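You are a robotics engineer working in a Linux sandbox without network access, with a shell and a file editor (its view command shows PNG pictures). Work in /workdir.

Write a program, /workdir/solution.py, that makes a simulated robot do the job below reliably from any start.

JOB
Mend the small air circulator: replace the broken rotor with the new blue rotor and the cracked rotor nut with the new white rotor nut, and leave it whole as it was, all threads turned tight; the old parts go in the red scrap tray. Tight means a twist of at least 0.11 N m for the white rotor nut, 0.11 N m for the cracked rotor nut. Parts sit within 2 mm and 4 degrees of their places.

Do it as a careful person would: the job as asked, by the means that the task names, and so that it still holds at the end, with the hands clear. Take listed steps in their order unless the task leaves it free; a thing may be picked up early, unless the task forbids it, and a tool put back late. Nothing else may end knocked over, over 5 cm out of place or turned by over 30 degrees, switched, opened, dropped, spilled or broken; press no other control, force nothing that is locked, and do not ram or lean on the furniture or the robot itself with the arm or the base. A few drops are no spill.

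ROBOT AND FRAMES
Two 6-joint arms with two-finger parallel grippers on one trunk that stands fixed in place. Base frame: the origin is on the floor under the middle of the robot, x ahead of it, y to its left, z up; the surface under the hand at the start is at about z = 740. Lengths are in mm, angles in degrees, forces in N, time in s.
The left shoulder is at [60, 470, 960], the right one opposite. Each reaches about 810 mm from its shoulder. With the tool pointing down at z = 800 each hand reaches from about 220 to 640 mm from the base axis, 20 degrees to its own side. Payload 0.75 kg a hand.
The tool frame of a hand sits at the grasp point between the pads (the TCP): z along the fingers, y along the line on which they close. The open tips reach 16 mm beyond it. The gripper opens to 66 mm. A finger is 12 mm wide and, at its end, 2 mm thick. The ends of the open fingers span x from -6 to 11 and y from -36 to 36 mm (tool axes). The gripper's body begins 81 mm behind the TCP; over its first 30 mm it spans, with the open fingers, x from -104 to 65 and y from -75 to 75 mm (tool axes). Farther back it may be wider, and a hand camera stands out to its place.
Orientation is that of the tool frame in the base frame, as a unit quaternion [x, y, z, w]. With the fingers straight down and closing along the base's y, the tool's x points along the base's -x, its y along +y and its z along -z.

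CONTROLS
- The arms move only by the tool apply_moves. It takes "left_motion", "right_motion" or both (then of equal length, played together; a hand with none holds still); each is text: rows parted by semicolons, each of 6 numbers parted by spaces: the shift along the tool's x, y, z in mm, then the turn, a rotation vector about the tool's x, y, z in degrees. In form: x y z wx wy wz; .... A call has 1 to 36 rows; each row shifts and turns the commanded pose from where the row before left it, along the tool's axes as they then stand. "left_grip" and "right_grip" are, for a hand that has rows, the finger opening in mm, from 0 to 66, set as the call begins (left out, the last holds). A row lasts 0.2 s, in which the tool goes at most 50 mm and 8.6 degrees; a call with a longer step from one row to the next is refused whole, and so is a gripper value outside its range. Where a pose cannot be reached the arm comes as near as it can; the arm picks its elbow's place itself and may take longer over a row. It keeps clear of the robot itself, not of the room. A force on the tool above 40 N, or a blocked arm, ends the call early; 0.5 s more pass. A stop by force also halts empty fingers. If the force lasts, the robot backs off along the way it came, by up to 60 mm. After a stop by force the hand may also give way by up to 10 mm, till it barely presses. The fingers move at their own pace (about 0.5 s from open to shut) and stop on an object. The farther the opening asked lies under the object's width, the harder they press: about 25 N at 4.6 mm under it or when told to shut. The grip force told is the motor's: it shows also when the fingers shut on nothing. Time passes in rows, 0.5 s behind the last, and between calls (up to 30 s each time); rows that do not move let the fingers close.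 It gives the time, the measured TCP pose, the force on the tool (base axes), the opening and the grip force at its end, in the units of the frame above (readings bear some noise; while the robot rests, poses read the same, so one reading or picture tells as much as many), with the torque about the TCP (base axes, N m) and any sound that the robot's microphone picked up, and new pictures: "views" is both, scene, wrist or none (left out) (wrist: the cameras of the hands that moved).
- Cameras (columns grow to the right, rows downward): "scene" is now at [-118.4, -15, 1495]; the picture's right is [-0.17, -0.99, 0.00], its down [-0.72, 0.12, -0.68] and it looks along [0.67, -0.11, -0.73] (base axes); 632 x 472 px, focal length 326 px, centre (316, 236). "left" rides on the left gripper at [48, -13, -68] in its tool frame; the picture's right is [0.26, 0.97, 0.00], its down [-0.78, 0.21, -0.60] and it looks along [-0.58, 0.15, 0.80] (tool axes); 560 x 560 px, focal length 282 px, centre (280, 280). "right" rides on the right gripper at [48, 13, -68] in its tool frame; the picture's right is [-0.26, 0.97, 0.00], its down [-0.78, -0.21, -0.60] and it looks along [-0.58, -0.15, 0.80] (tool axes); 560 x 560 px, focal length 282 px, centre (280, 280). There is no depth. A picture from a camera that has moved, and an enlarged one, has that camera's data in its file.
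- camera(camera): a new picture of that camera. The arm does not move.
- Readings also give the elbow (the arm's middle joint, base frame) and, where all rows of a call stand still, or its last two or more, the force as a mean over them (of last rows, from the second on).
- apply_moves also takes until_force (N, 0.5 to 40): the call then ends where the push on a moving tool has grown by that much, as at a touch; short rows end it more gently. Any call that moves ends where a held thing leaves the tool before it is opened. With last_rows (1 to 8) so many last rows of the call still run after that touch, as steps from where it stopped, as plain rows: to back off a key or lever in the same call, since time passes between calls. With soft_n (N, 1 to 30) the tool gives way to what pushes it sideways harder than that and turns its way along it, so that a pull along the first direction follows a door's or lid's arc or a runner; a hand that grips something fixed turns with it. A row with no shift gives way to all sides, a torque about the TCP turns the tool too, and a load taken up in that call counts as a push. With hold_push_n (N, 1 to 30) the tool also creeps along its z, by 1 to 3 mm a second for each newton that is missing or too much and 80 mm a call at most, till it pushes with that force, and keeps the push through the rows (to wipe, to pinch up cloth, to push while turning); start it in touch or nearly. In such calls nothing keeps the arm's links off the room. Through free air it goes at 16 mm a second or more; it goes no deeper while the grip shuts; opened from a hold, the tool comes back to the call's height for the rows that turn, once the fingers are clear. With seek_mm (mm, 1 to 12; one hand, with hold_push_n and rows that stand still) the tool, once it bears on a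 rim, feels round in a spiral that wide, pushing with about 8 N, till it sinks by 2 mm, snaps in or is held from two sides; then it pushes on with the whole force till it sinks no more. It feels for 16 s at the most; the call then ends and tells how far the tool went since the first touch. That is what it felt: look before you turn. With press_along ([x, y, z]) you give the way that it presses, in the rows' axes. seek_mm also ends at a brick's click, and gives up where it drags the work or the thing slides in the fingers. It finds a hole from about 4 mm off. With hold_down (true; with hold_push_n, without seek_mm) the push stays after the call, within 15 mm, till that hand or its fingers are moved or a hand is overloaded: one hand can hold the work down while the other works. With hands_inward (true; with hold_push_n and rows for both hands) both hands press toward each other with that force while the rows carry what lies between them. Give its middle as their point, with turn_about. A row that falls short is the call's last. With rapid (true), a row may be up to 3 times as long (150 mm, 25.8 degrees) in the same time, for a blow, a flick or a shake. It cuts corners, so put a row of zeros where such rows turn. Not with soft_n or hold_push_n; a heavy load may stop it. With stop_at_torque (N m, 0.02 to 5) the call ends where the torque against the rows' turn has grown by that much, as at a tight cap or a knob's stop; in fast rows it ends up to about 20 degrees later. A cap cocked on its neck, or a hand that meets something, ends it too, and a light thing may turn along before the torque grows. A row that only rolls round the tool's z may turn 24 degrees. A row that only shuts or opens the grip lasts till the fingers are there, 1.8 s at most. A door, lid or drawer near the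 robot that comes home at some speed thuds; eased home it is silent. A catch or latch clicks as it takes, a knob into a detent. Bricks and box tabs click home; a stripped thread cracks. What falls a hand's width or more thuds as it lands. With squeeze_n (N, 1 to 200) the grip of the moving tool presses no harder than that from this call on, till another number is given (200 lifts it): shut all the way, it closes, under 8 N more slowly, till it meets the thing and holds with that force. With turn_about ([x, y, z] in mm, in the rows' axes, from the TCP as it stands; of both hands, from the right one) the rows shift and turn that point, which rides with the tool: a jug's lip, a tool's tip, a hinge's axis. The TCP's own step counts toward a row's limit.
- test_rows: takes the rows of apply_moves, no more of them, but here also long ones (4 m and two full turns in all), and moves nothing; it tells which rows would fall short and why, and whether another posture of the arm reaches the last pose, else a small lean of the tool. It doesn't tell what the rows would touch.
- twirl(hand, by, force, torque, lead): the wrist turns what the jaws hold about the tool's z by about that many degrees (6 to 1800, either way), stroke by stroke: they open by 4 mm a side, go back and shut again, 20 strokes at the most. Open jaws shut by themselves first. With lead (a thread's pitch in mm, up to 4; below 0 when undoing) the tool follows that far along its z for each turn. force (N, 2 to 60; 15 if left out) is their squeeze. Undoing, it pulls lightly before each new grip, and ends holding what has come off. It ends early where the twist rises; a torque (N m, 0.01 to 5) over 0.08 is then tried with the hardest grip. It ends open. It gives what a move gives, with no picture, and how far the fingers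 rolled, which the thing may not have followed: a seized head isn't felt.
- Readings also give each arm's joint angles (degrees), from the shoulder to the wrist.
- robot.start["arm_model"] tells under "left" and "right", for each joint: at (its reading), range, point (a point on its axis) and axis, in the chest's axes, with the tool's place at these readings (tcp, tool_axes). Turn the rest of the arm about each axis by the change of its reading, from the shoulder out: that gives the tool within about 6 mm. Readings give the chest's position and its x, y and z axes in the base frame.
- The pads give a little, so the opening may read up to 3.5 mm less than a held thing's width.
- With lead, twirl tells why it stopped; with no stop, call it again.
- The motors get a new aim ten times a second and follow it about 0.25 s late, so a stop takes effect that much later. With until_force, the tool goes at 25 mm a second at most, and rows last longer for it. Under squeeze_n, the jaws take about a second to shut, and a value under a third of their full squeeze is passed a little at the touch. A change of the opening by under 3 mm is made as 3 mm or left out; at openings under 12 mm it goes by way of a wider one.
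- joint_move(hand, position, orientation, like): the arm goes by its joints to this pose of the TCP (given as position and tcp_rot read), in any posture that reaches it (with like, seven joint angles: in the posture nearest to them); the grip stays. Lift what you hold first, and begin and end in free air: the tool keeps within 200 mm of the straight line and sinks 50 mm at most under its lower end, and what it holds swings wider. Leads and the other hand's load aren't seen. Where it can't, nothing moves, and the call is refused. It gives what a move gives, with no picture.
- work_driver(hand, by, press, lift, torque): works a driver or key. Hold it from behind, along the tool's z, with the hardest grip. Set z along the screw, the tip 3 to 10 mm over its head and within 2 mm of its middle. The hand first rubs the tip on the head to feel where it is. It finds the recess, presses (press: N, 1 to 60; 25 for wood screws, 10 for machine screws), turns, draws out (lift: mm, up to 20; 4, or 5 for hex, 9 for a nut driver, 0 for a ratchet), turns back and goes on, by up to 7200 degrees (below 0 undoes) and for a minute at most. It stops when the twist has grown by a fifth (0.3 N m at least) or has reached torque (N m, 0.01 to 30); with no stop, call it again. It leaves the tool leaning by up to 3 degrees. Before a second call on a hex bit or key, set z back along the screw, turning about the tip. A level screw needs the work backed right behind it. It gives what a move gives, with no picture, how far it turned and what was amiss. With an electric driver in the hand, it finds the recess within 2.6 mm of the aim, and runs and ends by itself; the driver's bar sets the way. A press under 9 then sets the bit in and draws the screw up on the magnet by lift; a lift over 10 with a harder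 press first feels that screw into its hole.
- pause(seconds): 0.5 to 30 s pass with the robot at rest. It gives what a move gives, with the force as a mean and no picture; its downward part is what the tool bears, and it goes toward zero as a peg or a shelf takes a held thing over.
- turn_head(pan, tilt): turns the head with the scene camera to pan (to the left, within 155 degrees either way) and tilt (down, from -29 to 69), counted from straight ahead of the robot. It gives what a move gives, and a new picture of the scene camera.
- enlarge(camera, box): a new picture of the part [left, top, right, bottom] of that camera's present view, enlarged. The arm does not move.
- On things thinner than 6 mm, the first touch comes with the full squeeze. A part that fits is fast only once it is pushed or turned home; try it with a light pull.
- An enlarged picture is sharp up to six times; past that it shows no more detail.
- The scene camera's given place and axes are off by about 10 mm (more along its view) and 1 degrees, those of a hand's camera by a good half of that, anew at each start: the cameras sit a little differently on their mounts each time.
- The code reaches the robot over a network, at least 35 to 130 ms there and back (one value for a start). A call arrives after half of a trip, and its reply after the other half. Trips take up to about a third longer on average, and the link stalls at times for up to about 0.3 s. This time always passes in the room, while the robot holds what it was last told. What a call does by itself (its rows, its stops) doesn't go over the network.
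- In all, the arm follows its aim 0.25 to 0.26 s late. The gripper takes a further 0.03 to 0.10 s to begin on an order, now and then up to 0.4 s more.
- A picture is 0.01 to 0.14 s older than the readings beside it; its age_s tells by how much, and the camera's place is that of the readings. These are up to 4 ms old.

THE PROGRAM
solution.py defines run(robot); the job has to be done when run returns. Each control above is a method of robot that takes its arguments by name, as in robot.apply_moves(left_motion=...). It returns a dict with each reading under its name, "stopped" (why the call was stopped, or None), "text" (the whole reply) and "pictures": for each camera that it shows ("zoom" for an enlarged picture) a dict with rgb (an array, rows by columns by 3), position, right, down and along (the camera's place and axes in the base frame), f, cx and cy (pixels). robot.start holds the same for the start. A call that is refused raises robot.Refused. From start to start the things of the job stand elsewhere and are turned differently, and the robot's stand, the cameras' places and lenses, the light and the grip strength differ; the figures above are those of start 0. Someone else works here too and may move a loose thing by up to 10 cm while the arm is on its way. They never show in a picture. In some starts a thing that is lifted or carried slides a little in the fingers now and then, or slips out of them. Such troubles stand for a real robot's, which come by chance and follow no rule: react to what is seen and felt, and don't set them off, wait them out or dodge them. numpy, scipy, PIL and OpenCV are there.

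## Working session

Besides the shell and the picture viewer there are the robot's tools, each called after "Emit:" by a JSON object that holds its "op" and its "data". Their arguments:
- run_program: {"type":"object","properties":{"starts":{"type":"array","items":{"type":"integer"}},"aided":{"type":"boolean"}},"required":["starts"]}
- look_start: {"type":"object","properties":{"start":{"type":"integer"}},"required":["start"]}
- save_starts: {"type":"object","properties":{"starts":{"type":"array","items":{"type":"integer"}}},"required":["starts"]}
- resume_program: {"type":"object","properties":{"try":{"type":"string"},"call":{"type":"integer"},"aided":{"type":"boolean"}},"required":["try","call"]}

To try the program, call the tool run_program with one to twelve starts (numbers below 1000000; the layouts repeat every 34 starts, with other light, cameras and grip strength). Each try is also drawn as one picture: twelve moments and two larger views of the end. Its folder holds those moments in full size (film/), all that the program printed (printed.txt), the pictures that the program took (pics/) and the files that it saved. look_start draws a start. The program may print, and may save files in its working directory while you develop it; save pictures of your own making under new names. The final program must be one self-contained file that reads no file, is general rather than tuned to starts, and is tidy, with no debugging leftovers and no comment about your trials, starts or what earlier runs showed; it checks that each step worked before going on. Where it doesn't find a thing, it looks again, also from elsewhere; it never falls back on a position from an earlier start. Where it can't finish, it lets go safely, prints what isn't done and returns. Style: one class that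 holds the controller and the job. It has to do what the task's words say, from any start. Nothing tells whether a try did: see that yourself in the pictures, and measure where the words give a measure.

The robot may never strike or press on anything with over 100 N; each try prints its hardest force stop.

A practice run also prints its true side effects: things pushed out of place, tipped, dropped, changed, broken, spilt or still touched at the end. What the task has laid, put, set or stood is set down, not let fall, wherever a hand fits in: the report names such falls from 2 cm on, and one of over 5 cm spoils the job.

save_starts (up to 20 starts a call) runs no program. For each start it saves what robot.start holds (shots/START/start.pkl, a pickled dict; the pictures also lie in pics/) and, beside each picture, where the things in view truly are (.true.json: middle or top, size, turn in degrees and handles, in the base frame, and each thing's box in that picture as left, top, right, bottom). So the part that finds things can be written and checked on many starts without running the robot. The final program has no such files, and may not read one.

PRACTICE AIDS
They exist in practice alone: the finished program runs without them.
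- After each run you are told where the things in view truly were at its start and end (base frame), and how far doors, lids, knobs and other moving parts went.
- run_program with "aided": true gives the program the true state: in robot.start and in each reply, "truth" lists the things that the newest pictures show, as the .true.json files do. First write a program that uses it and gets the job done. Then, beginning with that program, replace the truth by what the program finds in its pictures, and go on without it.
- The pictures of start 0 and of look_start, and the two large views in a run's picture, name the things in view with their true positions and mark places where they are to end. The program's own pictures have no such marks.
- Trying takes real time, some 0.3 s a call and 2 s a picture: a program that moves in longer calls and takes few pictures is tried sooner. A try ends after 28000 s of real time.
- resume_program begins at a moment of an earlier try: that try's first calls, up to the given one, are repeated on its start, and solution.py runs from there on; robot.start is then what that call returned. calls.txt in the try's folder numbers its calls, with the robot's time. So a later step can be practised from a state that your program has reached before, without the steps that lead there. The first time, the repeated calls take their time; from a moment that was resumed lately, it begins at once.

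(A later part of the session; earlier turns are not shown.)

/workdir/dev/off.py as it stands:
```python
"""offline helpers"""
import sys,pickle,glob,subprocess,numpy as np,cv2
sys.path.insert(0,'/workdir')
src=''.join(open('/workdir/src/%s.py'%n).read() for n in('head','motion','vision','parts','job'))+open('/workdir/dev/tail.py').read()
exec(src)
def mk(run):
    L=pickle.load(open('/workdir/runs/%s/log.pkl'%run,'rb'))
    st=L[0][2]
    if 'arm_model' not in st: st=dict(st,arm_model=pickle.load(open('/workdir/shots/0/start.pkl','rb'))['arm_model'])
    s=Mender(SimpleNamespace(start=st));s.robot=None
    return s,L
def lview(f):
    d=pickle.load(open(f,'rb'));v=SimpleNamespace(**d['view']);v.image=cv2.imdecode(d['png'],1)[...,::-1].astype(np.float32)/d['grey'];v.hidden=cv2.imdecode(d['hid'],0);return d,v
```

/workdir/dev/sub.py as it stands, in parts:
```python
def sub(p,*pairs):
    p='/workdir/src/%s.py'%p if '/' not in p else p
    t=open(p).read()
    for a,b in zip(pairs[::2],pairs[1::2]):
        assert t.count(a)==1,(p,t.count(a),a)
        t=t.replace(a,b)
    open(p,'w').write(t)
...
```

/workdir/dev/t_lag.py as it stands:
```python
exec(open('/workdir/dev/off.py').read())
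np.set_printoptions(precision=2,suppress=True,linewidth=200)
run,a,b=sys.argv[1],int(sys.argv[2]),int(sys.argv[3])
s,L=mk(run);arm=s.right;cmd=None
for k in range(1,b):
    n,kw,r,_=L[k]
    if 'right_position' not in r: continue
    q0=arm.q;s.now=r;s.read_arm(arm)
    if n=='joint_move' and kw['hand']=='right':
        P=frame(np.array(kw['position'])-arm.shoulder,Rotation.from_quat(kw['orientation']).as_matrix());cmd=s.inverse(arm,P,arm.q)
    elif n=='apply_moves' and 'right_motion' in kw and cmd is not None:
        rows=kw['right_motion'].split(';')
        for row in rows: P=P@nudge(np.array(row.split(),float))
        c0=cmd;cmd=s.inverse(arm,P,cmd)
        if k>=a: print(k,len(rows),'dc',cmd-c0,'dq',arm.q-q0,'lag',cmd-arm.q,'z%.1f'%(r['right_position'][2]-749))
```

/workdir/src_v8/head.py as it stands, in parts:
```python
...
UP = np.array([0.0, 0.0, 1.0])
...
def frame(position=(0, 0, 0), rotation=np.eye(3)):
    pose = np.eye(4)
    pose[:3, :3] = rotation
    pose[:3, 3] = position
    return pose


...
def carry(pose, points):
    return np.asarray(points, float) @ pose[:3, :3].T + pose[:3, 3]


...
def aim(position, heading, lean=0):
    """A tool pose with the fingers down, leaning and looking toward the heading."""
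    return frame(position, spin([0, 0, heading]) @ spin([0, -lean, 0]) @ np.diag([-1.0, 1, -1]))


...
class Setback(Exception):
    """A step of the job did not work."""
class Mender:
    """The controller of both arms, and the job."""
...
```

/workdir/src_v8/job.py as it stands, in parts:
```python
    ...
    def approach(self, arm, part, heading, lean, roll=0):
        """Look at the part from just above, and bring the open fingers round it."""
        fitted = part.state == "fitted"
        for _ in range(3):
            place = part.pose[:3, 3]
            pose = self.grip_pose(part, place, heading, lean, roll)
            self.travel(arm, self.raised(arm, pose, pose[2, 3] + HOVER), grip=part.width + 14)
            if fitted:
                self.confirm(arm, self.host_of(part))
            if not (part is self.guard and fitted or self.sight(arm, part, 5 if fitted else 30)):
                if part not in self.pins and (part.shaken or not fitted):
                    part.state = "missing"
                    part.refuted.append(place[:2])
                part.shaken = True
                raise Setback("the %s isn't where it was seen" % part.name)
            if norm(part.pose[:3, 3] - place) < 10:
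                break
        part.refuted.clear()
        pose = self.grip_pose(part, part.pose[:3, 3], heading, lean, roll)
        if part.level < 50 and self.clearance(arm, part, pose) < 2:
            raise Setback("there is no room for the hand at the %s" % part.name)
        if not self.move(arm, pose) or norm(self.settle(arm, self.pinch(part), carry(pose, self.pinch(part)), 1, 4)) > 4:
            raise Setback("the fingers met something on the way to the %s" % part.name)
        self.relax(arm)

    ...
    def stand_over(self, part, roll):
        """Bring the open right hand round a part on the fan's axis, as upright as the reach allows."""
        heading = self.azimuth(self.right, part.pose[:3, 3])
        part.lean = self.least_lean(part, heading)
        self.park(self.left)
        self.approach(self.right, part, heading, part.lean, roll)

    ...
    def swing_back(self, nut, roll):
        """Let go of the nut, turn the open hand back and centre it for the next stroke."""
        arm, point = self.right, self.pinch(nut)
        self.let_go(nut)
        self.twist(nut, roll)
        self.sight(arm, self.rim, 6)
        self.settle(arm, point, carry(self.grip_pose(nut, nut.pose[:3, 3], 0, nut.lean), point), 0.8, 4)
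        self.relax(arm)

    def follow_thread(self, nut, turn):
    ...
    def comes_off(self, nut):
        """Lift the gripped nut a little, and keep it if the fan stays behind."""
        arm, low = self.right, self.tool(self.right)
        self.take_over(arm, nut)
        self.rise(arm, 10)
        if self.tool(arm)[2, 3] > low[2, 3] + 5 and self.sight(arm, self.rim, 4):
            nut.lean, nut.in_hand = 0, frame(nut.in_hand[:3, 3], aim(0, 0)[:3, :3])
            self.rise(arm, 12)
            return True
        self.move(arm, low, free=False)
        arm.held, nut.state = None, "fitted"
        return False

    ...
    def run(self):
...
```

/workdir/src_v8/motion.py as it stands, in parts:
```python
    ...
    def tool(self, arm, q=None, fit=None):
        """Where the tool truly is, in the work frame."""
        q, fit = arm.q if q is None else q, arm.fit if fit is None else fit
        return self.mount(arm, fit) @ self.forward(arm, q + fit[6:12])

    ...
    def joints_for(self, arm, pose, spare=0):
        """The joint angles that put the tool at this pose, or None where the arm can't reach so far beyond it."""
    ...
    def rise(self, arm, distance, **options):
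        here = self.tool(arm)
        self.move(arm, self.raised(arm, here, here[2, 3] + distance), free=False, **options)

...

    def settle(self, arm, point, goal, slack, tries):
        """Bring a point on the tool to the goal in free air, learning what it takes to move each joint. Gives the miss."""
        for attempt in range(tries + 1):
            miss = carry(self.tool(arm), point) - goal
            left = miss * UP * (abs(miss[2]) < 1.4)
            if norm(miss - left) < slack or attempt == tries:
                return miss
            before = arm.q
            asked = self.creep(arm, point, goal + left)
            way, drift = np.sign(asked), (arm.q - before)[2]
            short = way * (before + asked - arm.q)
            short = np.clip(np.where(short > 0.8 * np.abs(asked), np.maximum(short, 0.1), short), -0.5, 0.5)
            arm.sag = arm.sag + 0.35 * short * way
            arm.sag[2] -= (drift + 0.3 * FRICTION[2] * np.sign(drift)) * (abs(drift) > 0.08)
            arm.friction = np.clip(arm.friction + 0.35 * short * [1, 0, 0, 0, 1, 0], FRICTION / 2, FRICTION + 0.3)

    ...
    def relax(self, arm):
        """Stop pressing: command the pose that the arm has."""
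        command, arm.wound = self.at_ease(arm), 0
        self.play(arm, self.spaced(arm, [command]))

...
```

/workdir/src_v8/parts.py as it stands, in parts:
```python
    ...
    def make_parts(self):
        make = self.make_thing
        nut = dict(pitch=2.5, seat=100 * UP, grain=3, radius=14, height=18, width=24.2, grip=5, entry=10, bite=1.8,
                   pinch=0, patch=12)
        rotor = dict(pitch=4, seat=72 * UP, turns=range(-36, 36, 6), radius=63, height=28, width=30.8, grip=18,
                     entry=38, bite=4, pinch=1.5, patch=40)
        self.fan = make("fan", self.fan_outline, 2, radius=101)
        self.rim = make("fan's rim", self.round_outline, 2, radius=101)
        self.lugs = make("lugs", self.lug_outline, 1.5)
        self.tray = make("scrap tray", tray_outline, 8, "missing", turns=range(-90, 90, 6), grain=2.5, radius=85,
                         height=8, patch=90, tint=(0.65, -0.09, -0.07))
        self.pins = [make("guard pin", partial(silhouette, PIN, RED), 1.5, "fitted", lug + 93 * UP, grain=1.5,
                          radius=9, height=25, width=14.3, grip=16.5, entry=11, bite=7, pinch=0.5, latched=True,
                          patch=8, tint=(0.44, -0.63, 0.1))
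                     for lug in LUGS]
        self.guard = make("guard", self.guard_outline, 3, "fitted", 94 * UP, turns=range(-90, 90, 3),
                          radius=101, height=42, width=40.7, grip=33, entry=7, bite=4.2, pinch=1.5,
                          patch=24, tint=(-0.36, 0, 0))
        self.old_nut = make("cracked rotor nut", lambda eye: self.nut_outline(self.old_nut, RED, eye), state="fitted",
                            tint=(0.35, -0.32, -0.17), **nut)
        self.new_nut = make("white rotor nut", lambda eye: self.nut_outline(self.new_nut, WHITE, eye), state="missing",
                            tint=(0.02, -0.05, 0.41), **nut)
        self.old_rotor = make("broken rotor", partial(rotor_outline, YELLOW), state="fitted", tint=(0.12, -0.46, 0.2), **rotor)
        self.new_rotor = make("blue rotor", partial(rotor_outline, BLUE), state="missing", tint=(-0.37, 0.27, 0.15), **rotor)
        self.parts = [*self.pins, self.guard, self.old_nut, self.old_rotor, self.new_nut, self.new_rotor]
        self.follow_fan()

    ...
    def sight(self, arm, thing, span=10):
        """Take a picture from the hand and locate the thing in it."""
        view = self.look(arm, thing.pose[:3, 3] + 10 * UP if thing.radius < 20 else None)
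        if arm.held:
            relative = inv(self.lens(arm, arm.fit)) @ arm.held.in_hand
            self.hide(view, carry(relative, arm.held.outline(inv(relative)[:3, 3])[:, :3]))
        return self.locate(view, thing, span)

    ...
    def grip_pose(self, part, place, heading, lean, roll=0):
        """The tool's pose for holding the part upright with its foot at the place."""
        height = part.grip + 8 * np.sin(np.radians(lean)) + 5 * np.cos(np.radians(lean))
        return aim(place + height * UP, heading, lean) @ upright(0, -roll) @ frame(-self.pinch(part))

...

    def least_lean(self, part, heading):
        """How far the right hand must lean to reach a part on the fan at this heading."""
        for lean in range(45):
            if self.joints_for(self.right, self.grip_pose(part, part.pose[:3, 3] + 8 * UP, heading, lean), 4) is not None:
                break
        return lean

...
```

```bash
cd /workdir && for d in runs/0[5-7]*; do [ -f $d/out.txt ] && awk -v d=${d##*/} '/^##/{k=$2} /NOLOC fan/{print d,"["k"]",$0}' $d/out.txt; done | sed 's/  */ /g' | cut -c1-130 | awk '{c[$1]++; if(c[$1]<=2) print}' | head -40; python3 dev/t_lag.py 074_start33 272 297 | sed 's/  */ /g; s/\[ /[/g'
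```

```text
051_start0 [] 410 NOLOC fan h8 s0.89 o0 [-4.9 -9.7 0. ] y-1.6 t0.0 T [-1, -1, 0] y-2 t0
053_start8 [0] 81 NOLOC fan h54 s0.53 o0 [ 1.7 -12.3 -0.2] y36.4 t0.0 T [2, -13, 0] y-14 t0
053_start8 [1] 88 NOLOC fan h13 s0.35 o0 [ 1.6 -12.8 -0. ] y33.4 t0.0 T [2, -13, 0] y-14 t0
055_start1 [2] 117 NOLOC fan h52 s0.50 o1 [ 2.1 -4.5 -0.2] y24.3 t0.2 T [3, -5, 0] y36 t0
055_start1 [2] 117 NOLOC fan h55 s0.53 o1 [ 2.2 -4.4 -0.3] y28.5 t0.0 T [3, -5, 0] y36 t0
055_start20 [4] 207 NOLOC fan h74 s0.54 o1 [ 2. -3.6 -0.3] y68.5 t0.1 T [2, -4, 0] y54 t0
055_start20 [6] 345 NOLOC fan h51 s0.53 o1 [ 1.7 -4.6 0.4] y61.5 t0.2 T [1, -3, 0] y54 t0
055_start30 [2] 159 NOLOC fan h55 s0.52 o0 [-0.4 13.2 -0. ] y49.6 t0.0 T [0, 13, 0] y125 t0
055_start31 [11] 813 NOLOC fan h13 s0.33 o1 [ 2.5 -9.5 -0.5] y53.2 t0.1 T [4, -9, 0] y54 t0
055_start33 [2] 142 NOLOC fan h30 s0.32 o1 [-5.4 0.1 0.1] y30.5 t0.2 T [3, 1, 0] y28 t0
055_start33 [2] 142 NOLOC fan h38 s0.40 o1 [ 2.3 2.8 -0.6] y27.2 t0.0 T [3, 1, 0] y28 t0
055_start4 [4] 201 NOLOC fan h66 s0.50 o0 [ 2.9 -7.3 -0.1] y29.5 t0.1 T [3, -8, 0] y15 t0
055_start5 [4] 187 NOLOC fan h67 s0.52 o0 [ 4.8 -5. -0.1] y55.3 t0.0 T [5, -5, 0] y41 t0
055_start5 [7] 385 NOLOC fan h36 s0.49 o0 [ 5.1 -5.3 0. ] y49.0 t0.0 T [5, -5, 0] y42 t0
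055_start7 [2] 121 NOLOC fan h58 s0.55 o0 [4.3 3.7 0.1] y30.7 t0.1 T [4, 4, 0] y39 t0
055_start7 [2] 121 NOLOC fan h58 s0.54 o1 [4.3 3.7 0. ] y35.7 t0.1 T [4, 4, 0] y39 t0
055_start9 [11] 881 NOLOC fan h13 s0.57 o0 [-0.4 3.9 -0.2] y-1.2 t0.0 T [0, 0, 0] y0 t0
055_start9 [11] 887 NOLOC fan h16 s0.53 o1 [-1.6 2.3 0. ] y-1.6 t0.1 T [0, 0, 0] y0 t0
057_start1 [1] 76 NOLOC fan's rim h54 s0.52 o14 [-1.3 3. 1.9] y39.3 t0.9 T [1, 3, 0] y33 t0
057_start1 [1] 79 NOLOC fan's rim h47 s0.46 o8 [-0.3 2.8 1.8] y39.3 t0.6 T [1, 3, 0] y33 t0
057_start22 [1] 77 NOLOC fan's rim h33 s0.33 o1 [6.2 5.2 0.6] y33.6 t0.2 T [0, 6, 0] y29 t0
057_start22 [1] 80 NOLOC fan's rim h33 s0.34 o1 [6.2 5.4 0.6] y33.6 t0.2 T [0, 6, 0] y29 t0
061_start3 [] 454 NOLOC fan h18 s0.40 o0 [-7.1 -7.2 0.3] y-2.7 t0.1 T [-2, -4, 0] y-4 t0
061_start3 [] 457 NOLOC fan h14 s0.30 o0 [-8.4 -8.3 0.3] y-3.6 t0.1 T [-2, -4, 0] y-4 t0
062_start1 [1] 172 NOLOC fan h12 s0.23 o0 [ 8.3 -9.4 0.1] y24.3 t0.0 T [4, -4, -7] y24 t9
062_start1 [1] 236 NOLOC fan h11 s0.21 o1 [ 5.4 -2.3 0.2] y25.4 t0.0 T [0, 3, -8] y25 t10
062_start17 [6] 664 NOLOC fan's rim h39 s0.28 o2 [ 3.3 -0. -0.7] y13.7 t0.3 T [0, -3, 0] y13 t0
062_start17 [6] 667 NOLOC fan's rim h39 s0.28 o1 [ 3.5 0.4 -0.3] y13.7 t0.2 T [0, -3, 0] y13 t0
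062_start30 [1] 238 NOLOC fan h9 s0.16 o0 [10.9 -6.4 0. ] y44.9 t0.0 T [4, -3, -9] y45 t10
062_start7 [1] 101 NOLOC fan's rim h70 s0.70 o27 [4.3 1.5 3.2] y34.6 t1.0 T [0, 1, 0] y48 t0
062_start7 [1] 104 NOLOC fan's rim h28 s0.27 o2 [ 9.4 1.7 -0.4] y34.6 t0.3 T [0, 1, 0] y48 t0
064_start17 [1] 351 NOLOC fan's rim h30 s0.24 o0 [ 5.9 -2.1 -0. ] y0.2 t0.2 T [1, 2, 0] y-4 t0
064_start17 [1] 354 NOLOC fan's rim h40 s0.31 o2 [ 5.7 -7.8 -0.8] y0.2 t0.2 T [1, 2, 0] y-4 t0
064_start26 [1] 346 NOLOC fan h21 s0.46 o1 [-4.3 -6.4 -0.6] y-1.6 t0.1 T [1, 1, 0] y-2 t0
064_start9 [1] 745 NOLOC fan's rim h43 s0.43 o5 [ 3.6 -3.2 -1.3] y0.5 t0.4 T [0, 1, 0] y1 t0
064_start9 [1] 748 NOLOC fan's rim h24 s0.23 o0 [10. -5.1 0.1] y0.5 t0.0 T [0, 1, 0] y1 t0
272 17 dc [0.03 1.03 0.64 -0. 0.07 89.5 ] dq [-0.05 0.29 -0.51 0.02 0.59 -269.9 ] lag [0.18 -0.51 0.83 0.09 -0.32 359.56] z129.2
273 5 dc [-0.07 -4.38 3.63 0.01 -2.91 0.19] dq [-0.03 -1.94 3.42 0.09 -2.35 -0.1 ] lag [0.14 -2.95 1.04 0.01 -0.88 359.85] z131.2
274 4 dc [0.24 4.15 -5.17 -0.2 3.33 0.51] dq [0.13 1.68 -2.95 -0.29 2.15 0.2 ] lag [0.24 -0.47 -1.18 0.1 0.31 360.16] z129.5
275 3 dc [-0.12 -0.82 1.01 -0. -0.36 0. ] dq [-0.01 0.03 -0.06 -0. 0.03 -0. ] lag [0.12 -1.32 -0.1 0.1 -0.08 360.16] z129.5
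276 1 dc [0. 0. -0. -0. 0. -0.] dq [-0. -0. 0.87 -0. -0.63 0. ] lag [0.13 -1.32 -0.98 0.1 0.55 360.16] z124.9
277 15 dc [0. 0. 0.26 -0. -0.44 -90.2 ] dq [-0. 0.03 0.04 0.1 -0.27 269.7 ] lag [0.13 -1.35 -0.76 -0. 0.37 0.26] z124.4
279 3 dc [-0.4 -0.93 0.59 -0. -0.96 0. ] dq [-0.01 -0.02 -0.02 -0.1 0.09 0.3 ] lag [-0.26 -2.26 -0.15 0.1 -0.68 -0.04] z124.7
280 3 dc [-0.04 -0.14 -0. 0. -0.31 -0. ] dq [-0.11 -0.13 0.37 -0. -1.11 -0. ] lag [-0.2 -2.27 -0.52 0.11 0.12 -0.04] z124.3
281 3 dc [0.62 -0.29 -0. -0. 0.34 -0. ] dq [0.06 -0. -0.67 0.09 1.04 0.1 ] lag [0.36 -2.55 0.14 0.02 -0.58 -0.14] z127.7
282 3 dc [-0.62 0.86 -0. 0. 0.08 -0. ] dq [-0.01 -0.05 -0.29 -0. 0.38 -0.1 ] lag [-0.25 -1.65 0.43 0.02 -0.89 -0.05] z129.7
283 3 dc [0.3 -0. 0. -0. 0.49 0. ] dq [-0.02 0.05 0.57 -0.01 0. -0. ] lag [0.06 -1.69 -0.14 0.03 -0.39 -0.04] z126.1
284 1 dc [-0. 0. -0. -0. 0. 0.] dq [-0.07 -0. -0.07 0.11 -0.06 0. ] lag [0.13 -1.69 -0.08 -0.08 -0.33 -0.04] z126.5
285 17 dc [0.03 1.03 0.74 0.01 0.14 89.5 ] dq [0.22 0.14 -0.28 -0.19 0.4 -270.2 ] lag [-0.06 -0.8 0.94 0.12 -0.59 359.66] z126.5
286 5 dc [-0.06 -4.45 4.15 -0.03 -3.01 0.14] dq [-0.03 -3.14 5.35 0.09 -3.43 0. ] lag [-0.09 -2.11 -0.26 -0. -0.17 359.8 ] z130.4
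287 4 dc [0.24 4.11 -5.07 -0.19 3.46 -0. ] dq [0. 1.68 -3.06 -0.1 2.59 0. ] lag [0.15 0.31 -2.26 -0.09 0.7 359.8 ] z129.2
288 3 dc [-0.1 -2. 2.84 0. -1.09 0. ] dq [-0.01 0.01 -0.02 -0. 0.03 -0. ] lag [0.05 -1.7 0.6 -0.09 -0.42 359.8 ] z129.2
289 1 dc [-0. 0. -0. -0. 0. -0.] dq [0.01 -0.02 0.11 -0.2 0.07 0. ] lag [0.04 -1.67 0.49 0.11 -0.49 359.8 ] z128.8
290 15 dc [0. 0. -0. -0.01 0. -89.63] dq [0.01 0.01 0.59 0.1 0.08 270. ] lag [0.03 -1.68 -0.1 -0.01 -0.57 0.16] z125.5
292 3 dc [0. -0.82 0.68 -0. -2.14 0. ] dq [-0.01 -0.07 0.94 -0.01 -2.33 -0. ] lag [0.04 -2.43 -0.36 -0. -0.39 0.16] z121.6
293 3 dc [-0. -0.53 -0. 0. -0.62 -0. ] dq [0.01 -0.71 0.29 -0.1 -0.99 0. ] lag [0.03 -2.25 -0.65 0.09 -0.01 0.16] z127.7
294 3 dc [0. 0.51 -0.33 -0. 0. -0. ] dq [-0. 0.01 -0.02 -0. -0.02 -0. ] lag [0.03 -1.75 -0.97 0.09 0.01 0.16] z127.7
295 1 dc [0. -0. 0. -0. -0. 0.] dq [-0. -0.01 -0.64 -0. 0.46 -0. ] lag [0.03 -1.74 -0.33 0.09 -0.45 0.16] z131.2
296 1 dc [0. 0. -0. -0. 0. 0.] dq [-0. 0.02 0.14 -0. -0.37 0. ] lag [0.03 -1.76 -0.47 0.1 -0.08 0.16] z130.4
```

```bash
cd /workdir && for d in runs/07[0-4]*; do grep -HE 'land white|hold white|creep' $d/out.txt | grep -B1 -A4 'land white' | sed 's/  */ /g; s/\[ /[/g; s/runs.//; s/.out.txt//; s/white rotor nut//' | grep -v creep | cut -c1-170; done
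```

```text
074_start16: 386 hold  h32 s0.78 o0 d [0.1 1. 0. ] [-0.1 -0. 0.3] [1.4 0.5 134.8] y-1.0 t0.9 T [1, 1, 135] y-25 t0
074_start16: 414 land  n26 z0 8 at [0.7 -0.1 0.5 -0. ] end [1. -0. -1.6 -0. ] F2
074_start16: 419 hold  h32 s0.80 o0 d [0.1 0.8 0. ] [-0.1 -0.1 0.3] [1.1 -0.1 136.2] y-0.9 t0.5 T [1, 0, 136] y-25 t1
074_start16: 445 land  [-0.3 -0.3 0. ] n24 z0 10 at [-0.4 -0.4 0.8 -0. ] end [-0.3 0. -4.2 -0. ] F9
074_start17: 397 hold  h38 s0.93 o0 d [-0.2 1.6 0. ] [0.9 0.2 -0.8] [-0.8 -0.5 136.3] y-89.8 t1.7 T [0, 0, 136] y54 t0
074_start17: 427 land  n28 z0 7 at [0.6 0. 0.4 -0. ] end [-0.3 -0.2 -3.3 -0. ] F4
074_start18: 401 hold  h33 s0.79 o0 d [0.2 1.1 -0. ] [0.1 -0.5 -0.2] [0.4 -0.3 136.9] y-26.3 t0.7 T [0, 0, 136] y56 t0
074_start18: 424 land  n21 z0 12 at [-0.1 0.3 0.3 -0. ] end [-0.4 -0.4 -3.5 -0. ] F5
074_start23: 370 hold  h36 s0.73 o0 d [0.2 1.6 -0.1] [-0.6 -0.3 -1.6] [0.7 1.2 136.7] y14.6 t1.7 T [2, 2, 136] y36 t0
074_start23: 392 land  n20 z0 12 at [-1.7 -0.2 -0.8 0. ] end [-0.9 -0.4 -2.5 0. ] F11
074_start26: 393 hold  h31 s0.67 o0 d [0.1 0.7 -0. ] [0.2 -0.1 0.7] [-1. -3.7 135.5] y-14.2 t0.3 T [-1, -4, 136] y-40 t1
074_start26: 423 land  n28 z0 15 at [2.1 -0.2 -0.6 -0. ] end [2.1 -0.2 -1.2 -0. ] F6
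074_start26: 429 hold  h29 s0.63 o0 d [0.1 0.7 -0. ] [0.1 -0. -0.1] [0.1 -5.3 134.1] y-14.4 t0.6 T [0, -5, 134] y-40 t1
074_start26: 453 land  n22 z0 9 at [-0.3 0. 0.5 -0. ] end [0.4 -0.4 -3.9 -0. ] F4
074_start4: 402 hold  h30 s0.73 o1 d [-0.2 -3. 0. ] [2.3 0.2 -1.7] [-1.1 -0.3 138. ] y21.8 t3.5 T [0, 0, 136] y23 t0
074_start4: 427 land  n23 z0 13 at [0.5 0.3 0.5 0. ] end [0.5 0.3 0.5 0. ] F5
074_start4: 432 hold  h30 s0.73 o0 d [0.2 -1.4 0. ] [-0.6 -0.1 0.9] [0.9 0.4 132.2] y22.3 t1.6 T [2, 1, 130] y16 t0
074_start4: 458 land  [-0.3 -0.7 0. ] n24 z0 14 at [-0.6 -0.9 1.7 0. ] end [-1.2 0.1 -1.6 0. ] F5
074_start7: 369 hold  h28 s0.78 o0 d [0.1 2. -0. ] [0.7 -0.2 -0.4] [1.2 -1.4 138.3] y32.8 t1.7 T [2, 0, 138] y204 t0
074_start7: 390 land  n19 z0 6 at [0.1 0.7 0.3 0. ] end [0.8 0.1 -1.3 0. ] F4
074_start7: 395 hold  h33 s0.85 o0 d [0.1 0.7 -0. ] [-0.4 0.1 0.9] [-0.3 -0.9 138.3] y33.1 t0.4 T [0, -1, 139] y204 t1
074_start7: 420 land  [-0.3 -0.7 0. ] n23 z0 11 at [-1. -0.1 0.2 0. ] end [0.5 -0.3 -4.1 0. ] F4
```

```bash
cd /workdir && cat dev/sub.py; python3 - <<'E'
exec(open('/workdir/dev/sub.py').read())
sub('motion','''    def settle(self, arm, point, goal, slack, tries):
        """Bring a point on the tool to the goal in free air, learning what it takes to move each joint. Gives the miss."""
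''','''    def settle(self, arm, point, goal, slack, tries, height_slack=1.4):
        """Bring a point on the tool to the goal in free air, learning what moves each joint. Gives the miss."""
''','(abs(miss[2]) < 1.4)','(abs(miss[2]) < height_slack)')
sub('parts','''    def least_lean(self, part, heading):
        """How far the right hand must lean to reach a part on the fan at this heading."""
        for lean in range(45):
            if self.joints_for(self.right, self.grip_pose(part, part.pose[:3, 3] + 8 * UP, heading, lean), 4) is not None:
''','''    def least_lean(self, part, heading, spare=4):
        """How far the right hand must lean to reach a part on the fan at this heading, with some reach to spare."""
        for lean in range(45):
            pose = self.grip_pose(part, part.pose[:3, 3] + 8 * UP, heading, lean)
            if self.joints_for(self.right, pose, spare) is not None:
''')
sub('job','part.lean = self.least_lean(part, heading)','part.lean = self.least_lean(part, heading, 15)',
'''        self.settle(arm, point, carry(self.grip_pose(nut, nut.pose[:3, 3], 0, nut.lean), point), 0.8, 4)
        self.relax(arm)
''','''        goal = carry(self.grip_pose(nut, nut.pose[:3, 3], 0, nut.lean), point)
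        for tries in (4, 2, 2, 2):
            self.settle(arm, point, goal, 0.8, tries, 2)
            self.relax(arm)
            miss = carry(self.tool(arm), point) - goal
            if norm(miss[:2]) < 1.8 and abs(miss[2]) < 3:
                return
        raise Setback("the hand doesn't come to rest round the %s" % nut.name)
''',
'''        self.rise(arm, 10)
        if self.tool(arm)[2, 3] > low[2, 3] + 5 and self.sight(arm, self.rim, 4):
            nut.lean, nut.in_hand = 0, frame(nut.in_hand[:3, 3], aim(0, 0)[:3, :3])
            self.rise(arm, 12)
            return True
''','''        for _ in range(3):
            self.rise(arm, 9)
            if self.tool(arm)[2, 3] > low[2, 3] + 5 and self.sight(arm, self.rim, 4):
                nut.lean, nut.in_hand = 0, frame(nut.in_hand[:3, 3], aim(0, 0)[:3, :3])
                self.rise(arm, 12)
                return True
''')
E
cat > fin.sh <<'E'
#!/bin/bash
# build the final solution.py
cd /workdir; (cat src/head.py src/motion.py src/vision.py src/parts.py src/job.py; printf '\n\ndef run(robot):\n    Mender(robot).run()\n') > solution.py; python3 -m py_compile solution.py
E
chmod +x fin.sh; ./fin.sh; tail -20 solution.py
```

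```text
def sub(p,*pairs):
    p='/workdir/src/%s.py'%p if '/' not in p else p
    t=open(p).read()
    for a,b in zip(pairs[::2],pairs[1::2]):
        assert t.count(a)==1,(p,t.count(a),a)
        t=t.replace(a,b)
    open(p,'w').write(t)
def cut(p,a,b,new):
    p='/workdir/src/%s.py'%p if '/' not in p else p
    t=open(p).read();i=t.index(a);j=t.index(b,i);open(p,'w').write(t[:i]+new+t[j:])
            with suppress(Setback):
                if arm.held is self.guard:
                    self.set_down(arm, frame(GUARD_REST), None)
                elif arm.held:
                    self.set_aside(arm, arm.held, [arm])
            with suppress(Setback):
                self.park(arm)

    def run(self):
        steps = self.steps()
        for k, (name, step) in enumerate(steps):
            if not self.attempt(name, step):
                self.give_up()
                print("Not done: %s." % "; ".join(name for name, _ in steps[k:]))
                return
        print("The air circulator is mended.")


def run(robot):
    Mender(robot).run()
```

Emit:
{"op": "run_program", "data": {"starts": [67,41,60,36,37,38,39,42]}}

```text
start 67: the program ran to its end; ended at 1133 s after 734 calls; force stops 0; side effects: none; picture: runs/076_start67/film.png
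truly, at the start (base frame, mm): blue rotor middle [520.0, 139.0, 763.0], turned -90.0 degrees; front guard middle [470.0, -35.0, 864.0], turned -90.0 degrees; white rotor nut middle [321.0, -5.0, 758.0], turned 66.0 degrees; guard pin middle [470.0, 57.0, 854.0], turned -90.0 degrees; guard pin middle [470.0, -127.0, 854.0], turned -90.0 degrees; broken rotor middle [463.0, -38.0, 835.0], turned -90.0 degrees; cracked rotor nut middle [470.0, -35.0, 858.0], turned -90.0 degrees; red scrap tray top [450.0, 319.0, 753.0], turned -90.0 degrees; small fan body middle [470.0, -35.0, 804.0], turned -90.0 degrees; fan parts board middle [450.0, 30.0, 750.0], turned -90.0 degrees; red scrap tray middle [450.0, 319.0, 760.0], turned -90.0 degrees
truly, at the end (base frame, mm): blue rotor middle [465.0, -45.0, 835.0], turned -103.0 degrees; front guard middle [466.0, -41.0, 864.0], turned -95.0 degrees; guard pin middle [473.0, 50.0, 854.0], turned -152.0 degrees; guard pin middle [458.0, -133.0, 854.0], turned -128.0 degrees; broken rotor middle [473.0, 307.0, 767.0], turned -64.0 degrees; cracked rotor nut middle [375.0, 314.0, 762.0], turned 5.0 degrees; red scrap tray top [450.0, 319.0, 753.0], turned -90.0 degrees; red scrap tray middle [450.0, 319.0, 760.0], turned -90.0 degrees
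While taking off the guard: the fingers met something on the way to the guard pin.
The air circulator is mended.

start 41: the program ran to its end; ended at 1350 s after 777 calls; force stops 1, the hardest at 40 N; side effects: none; picture: runs/076_start41/film.png
truly, at the start (base frame, mm): blue rotor middle [520.0, 139.0, 763.0], turned -90.0 degrees; front guard middle [470.0, -35.0, 864.0], turned -90.0 degrees; white rotor nut middle [310.0, -227.0, 758.0], turned 81.0 degrees; guard pin middle [470.0, 57.0, 854.0], turned -90.0 degrees; guard pin middle [470.0, -127.0, 854.0], turned -90.0 degrees; broken rotor middle [463.0, -38.0, 835.0], turned -90.0 degrees; red scrap tray top [450.0, 319.0, 753.0], turned -90.0 degrees; small fan body middle [470.0, -35.0, 804.0], turned -90.0 degrees; fan parts board middle [450.0, 30.0, 750.0], turned -90.0 degrees; red scrap tray middle [450.0, 319.0, 760.0], turned -90.0 degrees
truly, at the end (base frame, mm): blue rotor middle [459.0, -45.0, 835.0], turned -130.0 degrees; front guard middle [452.0, -455.0, 761.0], turned -90.0 degrees; white rotor nut middle [461.0, -42.0, 858.0], turned 100.0 degrees; guard pin middle [452.0, -364.0, 752.0], turned -103.0 degrees; guard pin middle [341.0, -187.0, 756.0], turned -63.0 degrees; broken rotor middle [473.0, 307.0, 767.0], turned -58.0 degrees; cracked rotor nut middle [377.0, 313.0, 762.0], turned -164.0 degrees; red scrap tray top [450.0, 318.0, 753.0], turned -90.0 degrees; red scrap tray middle [450.0, 318.0, 760.0], turned -90.0 degrees
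While screwing the white nut on tight: the fingers met something on the way to the white rotor nut.
While fitting the guard: the guard isn't seen in the fingers.
While fitting the guard: the guard isn't seen in the fingers.
While fitting the guard: the guard isn't seen in the fingers.
While fitting the guard: the guard isn't seen in the fingers.
While fitting the guard: the guard isn't seen in the fingers.
While fitting the guard: the guard isn't seen in the fingers.
Not done: fitting the guard; pressing the guard pins home; checking the work.

start 60: the program ran to its end; ended at 1130 s after 684 calls; force stops 0; side effects: none; picture: runs/076_start60/film.png
truly, at the start (base frame, mm): blue rotor middle [520.0, 139.0, 763.0], turned -90.0 degrees; front guard middle [470.0, -35.0, 864.0], turned -90.0 degrees; white rotor nut middle [490.0, -213.0, 758.0], turned -116.0 degrees; guard pin middle [470.0, 57.0, 854.0], turned -90.0 degrees; guard pin middle [470.0, -127.0, 854.0], turned -90.0 degrees; broken rotor middle [463.0, -38.0, 835.0], turned -90.0 degrees; cracked rotor nut middle [470.0, -35.0, 858.0], turned -90.0 degrees; red scrap tray top [450.0, 319.0, 753.0], turned -90.0 degrees; small fan body middle [470.0, -35.0, 804.0], turned -90.0 degrees; red scrap tray middle [450.0, 319.0, 760.0], turned -90.0 degrees; fan parts board middle [450.0, 30.0, 750.0], turned -90.0 degrees
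truly, at the end (base frame, mm): blue rotor middle [469.0, -53.0, 835.0], turned -144.0 degrees; front guard middle [472.0, -52.0, 864.0], turned -98.0 degrees; white rotor nut middle [472.0, -51.0, 858.0], turned -123.0 degrees; guard pin middle [485.0, 40.0, 854.0], turned -84.0 degrees; guard pin middle [459.0, -142.0, 854.0], turned -98.0 degrees; broken rotor middle [470.0, 307.0, 767.0], turned -57.0 degrees; cracked rotor nut middle [374.0, 314.0, 762.0], turned -178.0 degrees; red scrap tray top [450.0, 319.0, 753.0], turned -90.0 degrees; red scrap tray middle [450.0, 319.0, 760.0], turned -90.0 degrees
The air circulator is mended.

start 36: the program ran to its end; ended at 1364 s after 854 calls; force stops 0; side effects: sf pin0 on the floor; sf pin1 on the floor; picture: runs/076_start36/film.png
truly, at the start (base frame, mm): blue rotor middle [520.0, -11.0, 763.0], turned -90.0 degrees; front guard middle [470.0, -185.0, 864.0], turned -90.0 degrees; white rotor nut middle [290.0, -371.0, 758.0], turned 149.0 degrees; guard pin middle [470.0, -93.0, 854.0], turned -90.0 degrees; guard pin middle [470.0, -277.0, 854.0], turned -90.0 degrees; broken rotor middle [463.0, -188.0, 835.0], turned -90.0 degrees; cracked rotor nut middle [470.0, -185.0, 858.0], turned -90.0 degrees; red scrap tray top [450.0, 169.0, 753.0], turned -90.0 degrees; small fan body middle [470.0, -185.0, 804.0], turned -90.0 degrees; red scrap tray middle [450.0, 169.0, 760.0], turned -90.0 degrees; fan parts board middle [450.0, -120.0, 750.0], turned -90.0 degrees
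truly, at the end (base frame, mm): blue rotor middle [465.0, -189.0, 835.0], turned -141.0 degrees; front guard middle [312.0, -501.0, 771.0], turned -107.0 degrees; white rotor nut middle [467.0, -187.0, 858.0], turned 150.0 degrees; guard pin middle [789.0, -789.0, 7.0], turned -66.0 degrees; broken rotor middle [470.0, 160.0, 767.0], turned -36.0 degrees; cracked rotor nut middle [374.0, 165.0, 762.0], turned 15.0 degrees; red scrap tray top [450.0, 169.0, 753.0], turned -90.0 degrees; small fan body middle [467.0, -187.0, 804.0], turned -93.0 degrees; red scrap tray middle [450.0, 169.0, 760.0], turned -90.0 degrees
While fitting the guard: the guard slipped out of the fingers.
While fitting the guard: the guard isn't seen in the fingers.
While fitting the guard: the guard isn't seen in the fingers.
While fitting the guard: the guard isn't seen in the fingers.
While fitting the guard: the guard isn't seen in the fingers.
While fitting the guard: the guard slipped out of the fingers.
Not done: fitting the guard; pressing the guard pins home; checking the work.

start 37: the program ran to its end; ended at 995 s after 620 calls; force stops 0; side effects: none; picture: runs/076_start37/film.png
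truly, at the start (base frame, mm): blue rotor middle [470.0, -11.0, 763.0], turned -90.0 degrees; front guard middle [420.0, -185.0, 864.0], turned -90.0 degrees; white rotor nut middle [393.0, -373.0, 758.0], turned -152.0 degrees; guard pin middle [420.0, -93.0, 854.0], turned -90.0 degrees; guard pin middle [420.0, -277.0, 854.0], turned -90.0 degrees; broken rotor middle [413.0, -188.0, 835.0], turned -90.0 degrees; cracked rotor nut middle [420.0, -185.0, 858.0], turned -90.0 degrees; red scrap tray top [400.0, 169.0, 753.0], turned -90.0 degrees; red scrap tray middle [400.0, 169.0, 760.0], turned -90.0 degrees; small fan body middle [420.0, -185.0, 804.0], turned -90.0 degrees; fan parts board middle [400.0, -120.0, 750.0], turned -90.0 degrees; small air circulator leaflet middle [711.0, -205.0, 873.0], turned -84.0 degrees
truly, at the end (base frame, mm): blue rotor middle [419.0, -190.0, 835.0], turned -103.0 degrees; front guard middle [420.0, -187.0, 864.0], turned -92.0 degrees; white rotor nut middle [420.0, -187.0, 858.0], turned -129.0 degrees; guard pin middle [424.0, -95.0, 854.0], turned -82.0 degrees; guard pin middle [416.0, -279.0, 854.0], turned -103.0 degrees; broken rotor middle [423.0, 159.0, 767.0], turned -35.0 degrees; cracked rotor nut middle [323.0, 163.0, 762.0], turned 16.0 degrees; red scrap tray top [400.0, 169.0, 753.0], turned -90.0 degrees; small fan body middle [420.0, -187.0, 804.0], turned -92.0 degrees; red scrap tray middle [400.0, 169.0, 760.0], turned -90.0 degrees; fan parts board middle [400.0, -120.0, 750.0], turned -90.0 degrees
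The air circulator is mended.

start 38: the program ran to its end; ended at 1089 s after 704 calls; force stops 0; side effects: none; picture: runs/076_start38/film.png
truly, at the start (base frame, mm): blue rotor middle [570.0, -61.0, 763.0], turned -90.0 degrees; front guard middle [520.0, -235.0, 864.0], turned -90.0 degrees; white rotor nut middle [428.0, -437.0, 758.0], turned -89.0 degrees; guard pin middle [520.0, -143.0, 854.0], turned -90.0 degrees; guard pin middle [520.0, -327.0, 854.0], turned -90.0 degrees; broken rotor middle [513.0, -238.0, 835.0], turned -90.0 degrees; red scrap tray top [500.0, 119.0, 753.0], turned -90.0 degrees; red scrap tray middle [500.0, 119.0, 760.0], turned -90.0 degrees; fan parts board middle [500.0, -170.0, 750.0], turned -90.0 degrees; small fan body middle [520.0, -235.0, 804.0], turned -90.0 degrees
truly, at the end (base frame, mm): blue rotor middle [521.0, -238.0, 835.0], turned -56.0 degrees; front guard middle [520.0, -235.0, 864.0], turned -91.0 degrees; white rotor nut middle [519.0, -236.0, 858.0], turned -68.0 degrees; guard pin middle [521.0, -144.0, 854.0], turned -124.0 degrees; guard pin middle [518.0, -328.0, 854.0], turned -80.0 degrees; broken rotor middle [525.0, 111.0, 767.0], turned -37.0 degrees; cracked rotor nut middle [418.0, 117.0, 762.0], turned 23.0 degrees; red scrap tray top [500.0, 119.0, 753.0], turned -90.0 degrees; small fan body middle [519.0, -236.0, 804.0], turned -91.0 degrees; fan parts board middle [500.0, -170.0, 750.0], turned -90.0 degrees
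While putting the cracked rotor nut in the tray: the cracked rotor nut isn't where it was seen.
While fitting the blue rotor: the fan's rim isn't seen where it should be.
The air circulator is mended.

start 39: the program ran to its end; ended at 1220 s after 788 calls; force stops 0; side effects: none; picture: runs/076_start39/film.png
truly, at the start (base frame, mm): blue rotor middle [520.0, 39.0, 763.0], turned -90.0 degrees; front guard middle [470.0, -135.0, 864.0], turned -90.0 degrees; white rotor nut middle [303.0, -200.0, 758.0], turned 144.0 degrees; guard pin middle [470.0, -227.0, 854.0], turned -90.0 degrees; broken rotor middle [463.0, -138.0, 835.0], turned -90.0 degrees; cracked rotor nut middle [470.0, -135.0, 858.0], turned -90.0 degrees; red scrap tray top [450.0, 219.0, 753.0], turned -90.0 degrees; red scrap tray middle [450.0, 219.0, 760.0], turned -90.0 degrees; fan parts board middle [450.0, -70.0, 750.0], turned -90.0 degrees; small fan body middle [470.0, -135.0, 804.0], turned -90.0 degrees
truly, at the end (base frame, mm): blue rotor middle [463.0, -143.0, 835.0], turned -133.0 degrees; front guard middle [465.0, -140.0, 864.0], turned -91.0 degrees; white rotor nut middle [465.0, -140.0, 858.0], turned 105.0 degrees; guard pin middle [466.0, -48.0, 854.0], turned -81.0 degrees; guard pin middle [464.0, -232.0, 854.0], turned -102.0 degrees; broken rotor middle [476.0, 208.0, 767.0], turned -36.0 degrees; cracked rotor nut middle [376.0, 215.0, 762.0], turned 17.0 degrees; red scrap tray top [450.0, 219.0, 753.0], turned -90.0 degrees; red scrap tray middle [450.0, 219.0, 760.0], turned -90.0 degrees; small fan body middle [465.0, -140.0, 804.0], turned -91.0 degrees
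While fitting the blue rotor: the fan's rim isn't seen where it should be.
While fitting the blue rotor: the fan's rim isn't seen where it should be.
While pressing the guard pins home: the fan isn't seen where it should be.
While pressing the guard pins home: the fan isn't seen where it should be.
While pressing the guard pins home: the fan isn't seen where it should be.
While pressing the guard pins home: the fan isn't seen where it should be.
While pressing the guard pins home: the fan isn't seen where it should be.
The air circulator is mended.

start 42: the program ran to its end; ended at 1168 s after 749 calls; force stops 0; side effects: none; picture: runs/076_start42/film.png
truly, at the start (base frame, mm): blue rotor middle [520.0, 39.0, 763.0], turned -90.0 degrees; front guard middle [470.0, -135.0, 864.0], turned -90.0 degrees; white rotor nut middle [382.0, 6.0, 758.0], turned 24.0 degrees; guard pin middle [470.0, -227.0, 854.0], turned -90.0 degrees; broken rotor middle [463.0, -138.0, 835.0], turned -90.0 degrees; cracked rotor nut middle [470.0, -135.0, 858.0], turned -90.0 degrees; red scrap tray top [450.0, 219.0, 753.0], turned -90.0 degrees; small fan body middle [470.0, -135.0, 804.0], turned -90.0 degrees; fan parts board middle [450.0, -70.0, 750.0], turned -90.0 degrees; red scrap tray middle [450.0, 219.0, 760.0], turned -90.0 degrees; small air circulator leaflet middle [731.0, -146.0, 873.0], turned -91.0 degrees
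truly, at the end (base frame, mm): blue rotor middle [468.0, -138.0, 835.0], turned -131.0 degrees; front guard middle [470.0, -135.0, 864.0], turned -91.0 degrees; white rotor nut middle [470.0, -136.0, 858.0], turned -32.0 degrees; guard pin middle [471.0, -44.0, 854.0], turned -104.0 degrees; guard pin middle [469.0, -228.0, 854.0], turned -80.0 degrees; broken rotor middle [474.0, 208.0, 767.0], turned -32.0 degrees; cracked rotor nut middle [374.0, 214.0, 762.0], turned 20.0 degrees; red scrap tray top [450.0, 219.0, 753.0], turned -90.0 degrees; red scrap tray middle [450.0, 219.0, 760.0], turned -90.0 degrees; small fan body middle [470.0, -136.0, 804.0], turned -91.0 degrees
The air circulator is mended.
```

```bash
cd /workdir; for d in runs/076*; do echo $d; cat $d/printed.txt; done; ls runs/076_start67; ls runs/076_start67/pics | head -5;  ls runs/076_start67/pics | wc -l; head -5 runs/076_start67/calls.txt | cut -c1-300
```

```text
runs/076_start36
While fitting the guard: the guard slipped out of the fingers.
While fitting the guard: the guard isn't seen in the fingers.
While fitting the guard: the guard isn't seen in the fingers.
While fitting the guard: the guard isn't seen in the fingers.
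While fitting the guard: the guard isn't seen in the fingers.
While fitting the guard: the guard slipped out of the fingers.
Not done: fitting the guard; pressing the guard pins home; checking the work.
runs/076_start37
The air circulator is mended.
runs/076_start38
While putting the cracked rotor nut in the tray: the cracked rotor nut isn't where it was seen.
While fitting the blue rotor: the fan's rim isn't seen where it should be.
The air circulator is mended.
runs/076_start39
While fitting the blue rotor: the fan's rim isn't seen where it should be.
While fitting the blue rotor: the fan's rim isn't seen where it should be.
While pressing the guard pins home: the fan isn't seen where it should be.
While pressing the guard pins home: the fan isn't seen where it should be.
While pressing the guard pins home: the fan isn't seen where it should be.
While pressing the guard pins home: the fan isn't seen where it should be.
While pressing the guard pins home: the fan isn't seen where it should be.
The air circulator is mended.
runs/076_start41
While screwing the white nut on tight: the fingers met something on the way to the white rotor nut.
While fitting the guard: the guard isn't seen in the fingers.
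While fitting the guard: the guard isn't seen in the fingers.
While fitting the guard: the guard isn't seen in the fingers.
While fitting the guard: the guard isn't seen in the fingers.
While fitting the guard: the guard isn't seen in the fingers.
While fitting the guard: the guard isn't seen in the fingers.
Not done: fitting the guard; pressing the guard pins home; checking the work.
runs/076_start42
The air circulator is mended.
runs/076_start60
The air circulator is mended.
runs/076_start67
While taking off the guard: the fingers met something on the way to the guard pin.
The air circulator is mended.
calls.txt
film
film.png
pics
printed.txt
solution.py
000_left.json
000_left.png
000_right.json
000_right.png
000_scene.json
208
1 1.3 s joint_move
2 4.7 s apply_moves
3 5.5 s joint_move
4 10.1 s apply_moves
5 11.4 s turn_head
```

View /workdir/runs/076_start41/film.png

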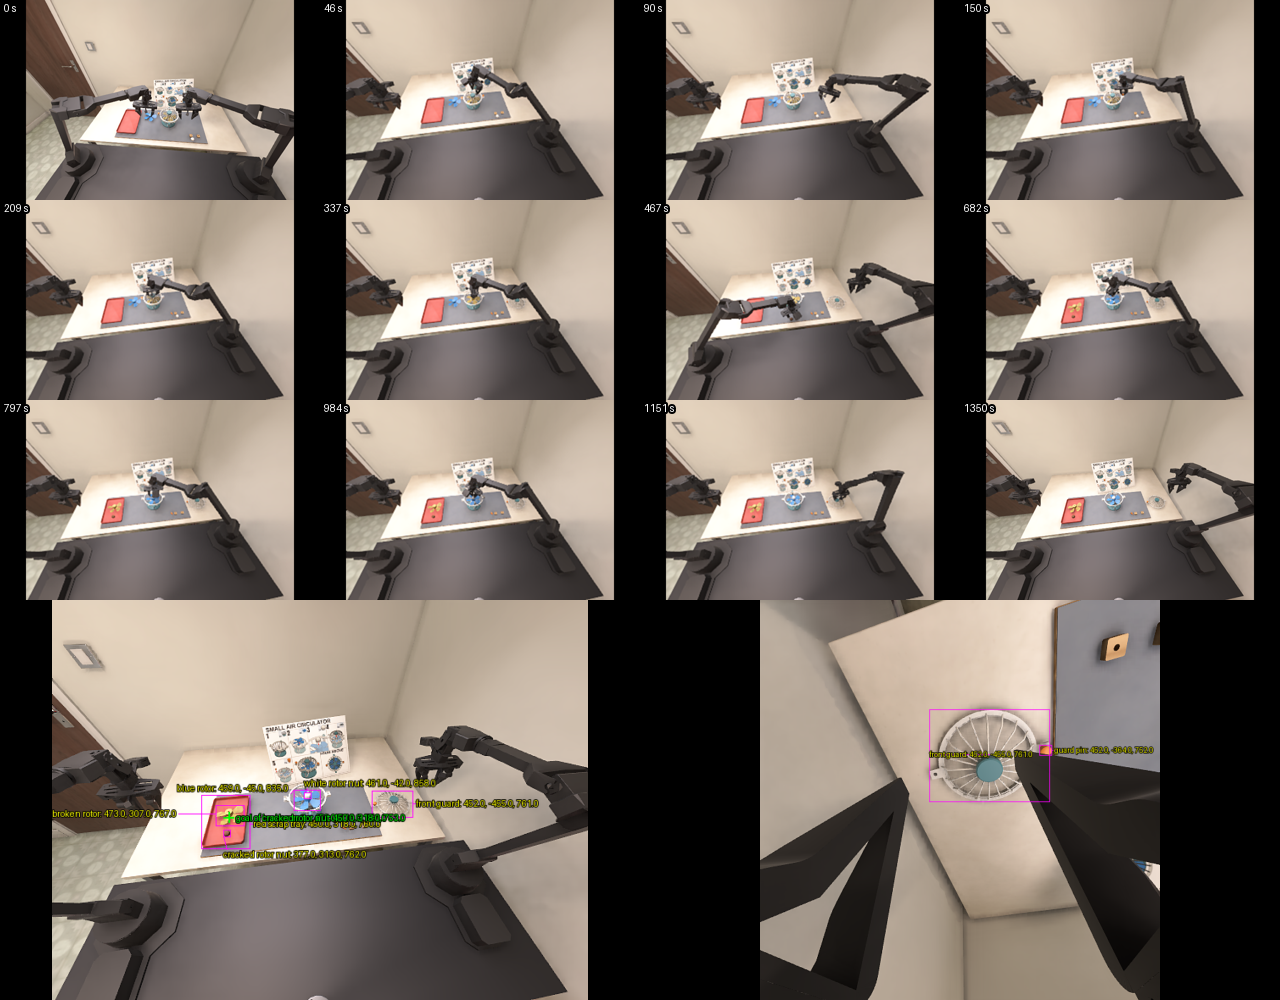

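```bash
cd /workdir && ls runs/076_start41/pics | grep png | tr '\n' ' ' | sed 's/.png//g'; grep -v 'apply_moves$' runs/076_start41/calls.txt | grep -vE '(camera|enlarge|joint_move)$' | head; cat mont.py
```

```text
000_left 000_right 000_scene 007_scene 008_zoom 012_right 016_right 021_right 025_zoom 030_zoom 034_zoom 039_zoom 045_zoom 053_zoom 062_left 065_left 069_left 072_zoom 076_zoom 077_zoom 078_zoom 083_right 084_zoom 115_right 116_zoom 145_right 162_right 170_right 173_right 174_zoom 187_right 191_right 192_zoom 203_right 214_right 226_right 236_right 248_right 260_right 270_right 285_right 293_right 300_right 305_zoom 317_zoom 329_zoom 333_zoom 340_zoom 344_left 345_left 354_zoom 357_left 364_zoom 369_left 381_left 392_right 400_right 401_right 434_right 435_right 439_zoom 447_zoom 448_right 485_right 489_right 490_zoom 503_zoom 506_right 509_right 513_right 514_zoom 523_right 535_right 543_right 557_right 567_right 575_right 596_right 637_right 655_right 672_right 673_zoom 676_right 681_right 691_right 694_zoom 697_right 704_right 708_right 717_right 720_zoom 723_right 730_right 734_right 747_right 750_zoom 753_right 760_right 764_right 774_right 777_zoom 780_right 787_right 791_right 799_right 803_zoom 806_right 813_right 817_right 826_right 831_right 5 11.4 s turn_head
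import sys
from PIL import Image, ImageDraw
def mont(out,files,cols=2,scale=1):
    ims=[Image.open(f).convert('RGB') for f in files]
    ims=[i.resize((int(i.width*scale),int(i.height*scale)),Image.LANCZOS) for i in ims]
    w=max(i.width for i in ims);h=max(i.height for i in ims)
    W=Image.new('RGB',(w*cols,h*((len(ims)+cols-1)//cols)))
    for k,i in enumerate(ims):
        ImageDraw.Draw(i).text((3,3),files[k].replace('runs/','').replace('/pics',''),fill=(0,255,0))
        W.paste(i,(w*(k%cols),h*(k//cols)))
    W.save(out)
if __name__=='__main__':
    mont('/workdir/pics/m.png',sys.argv[3:],int(sys.argv[1]),float(sys.argv[2]))
```

```bash
cd /workdir && P=runs/076_start41/pics; python3 mont.py 3 0.75 $P/084_zoom.png $P/115_right.png $P/116_zoom.png $P/145_right.png $P/162_right.png $P/681_right.png; cp pics/m.png pics/m1.png;  ls runs/076_start36/pics | grep png | tr '\n' ' ' | sed 's/.png//g' | cut -c700-
```

```text
0_right 539_right 548_right 583_right 596_right 597_zoom 600_right 604_right 613_zoom 616_right 619_right 622_right 625_zoom 630_right 638_right 641_zoom 644_right 651_right 656_right 664_right 666_right 690_right 692_right 717_right 719_right 746_right 748_right 773_right 775_right 801_right 803_right 829_right 831_right 856_right 859_zoom 862_right 869_right 873_right 881_right 884_zoom 888_right 895_right 899_right 908_right 911_zoom 
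```

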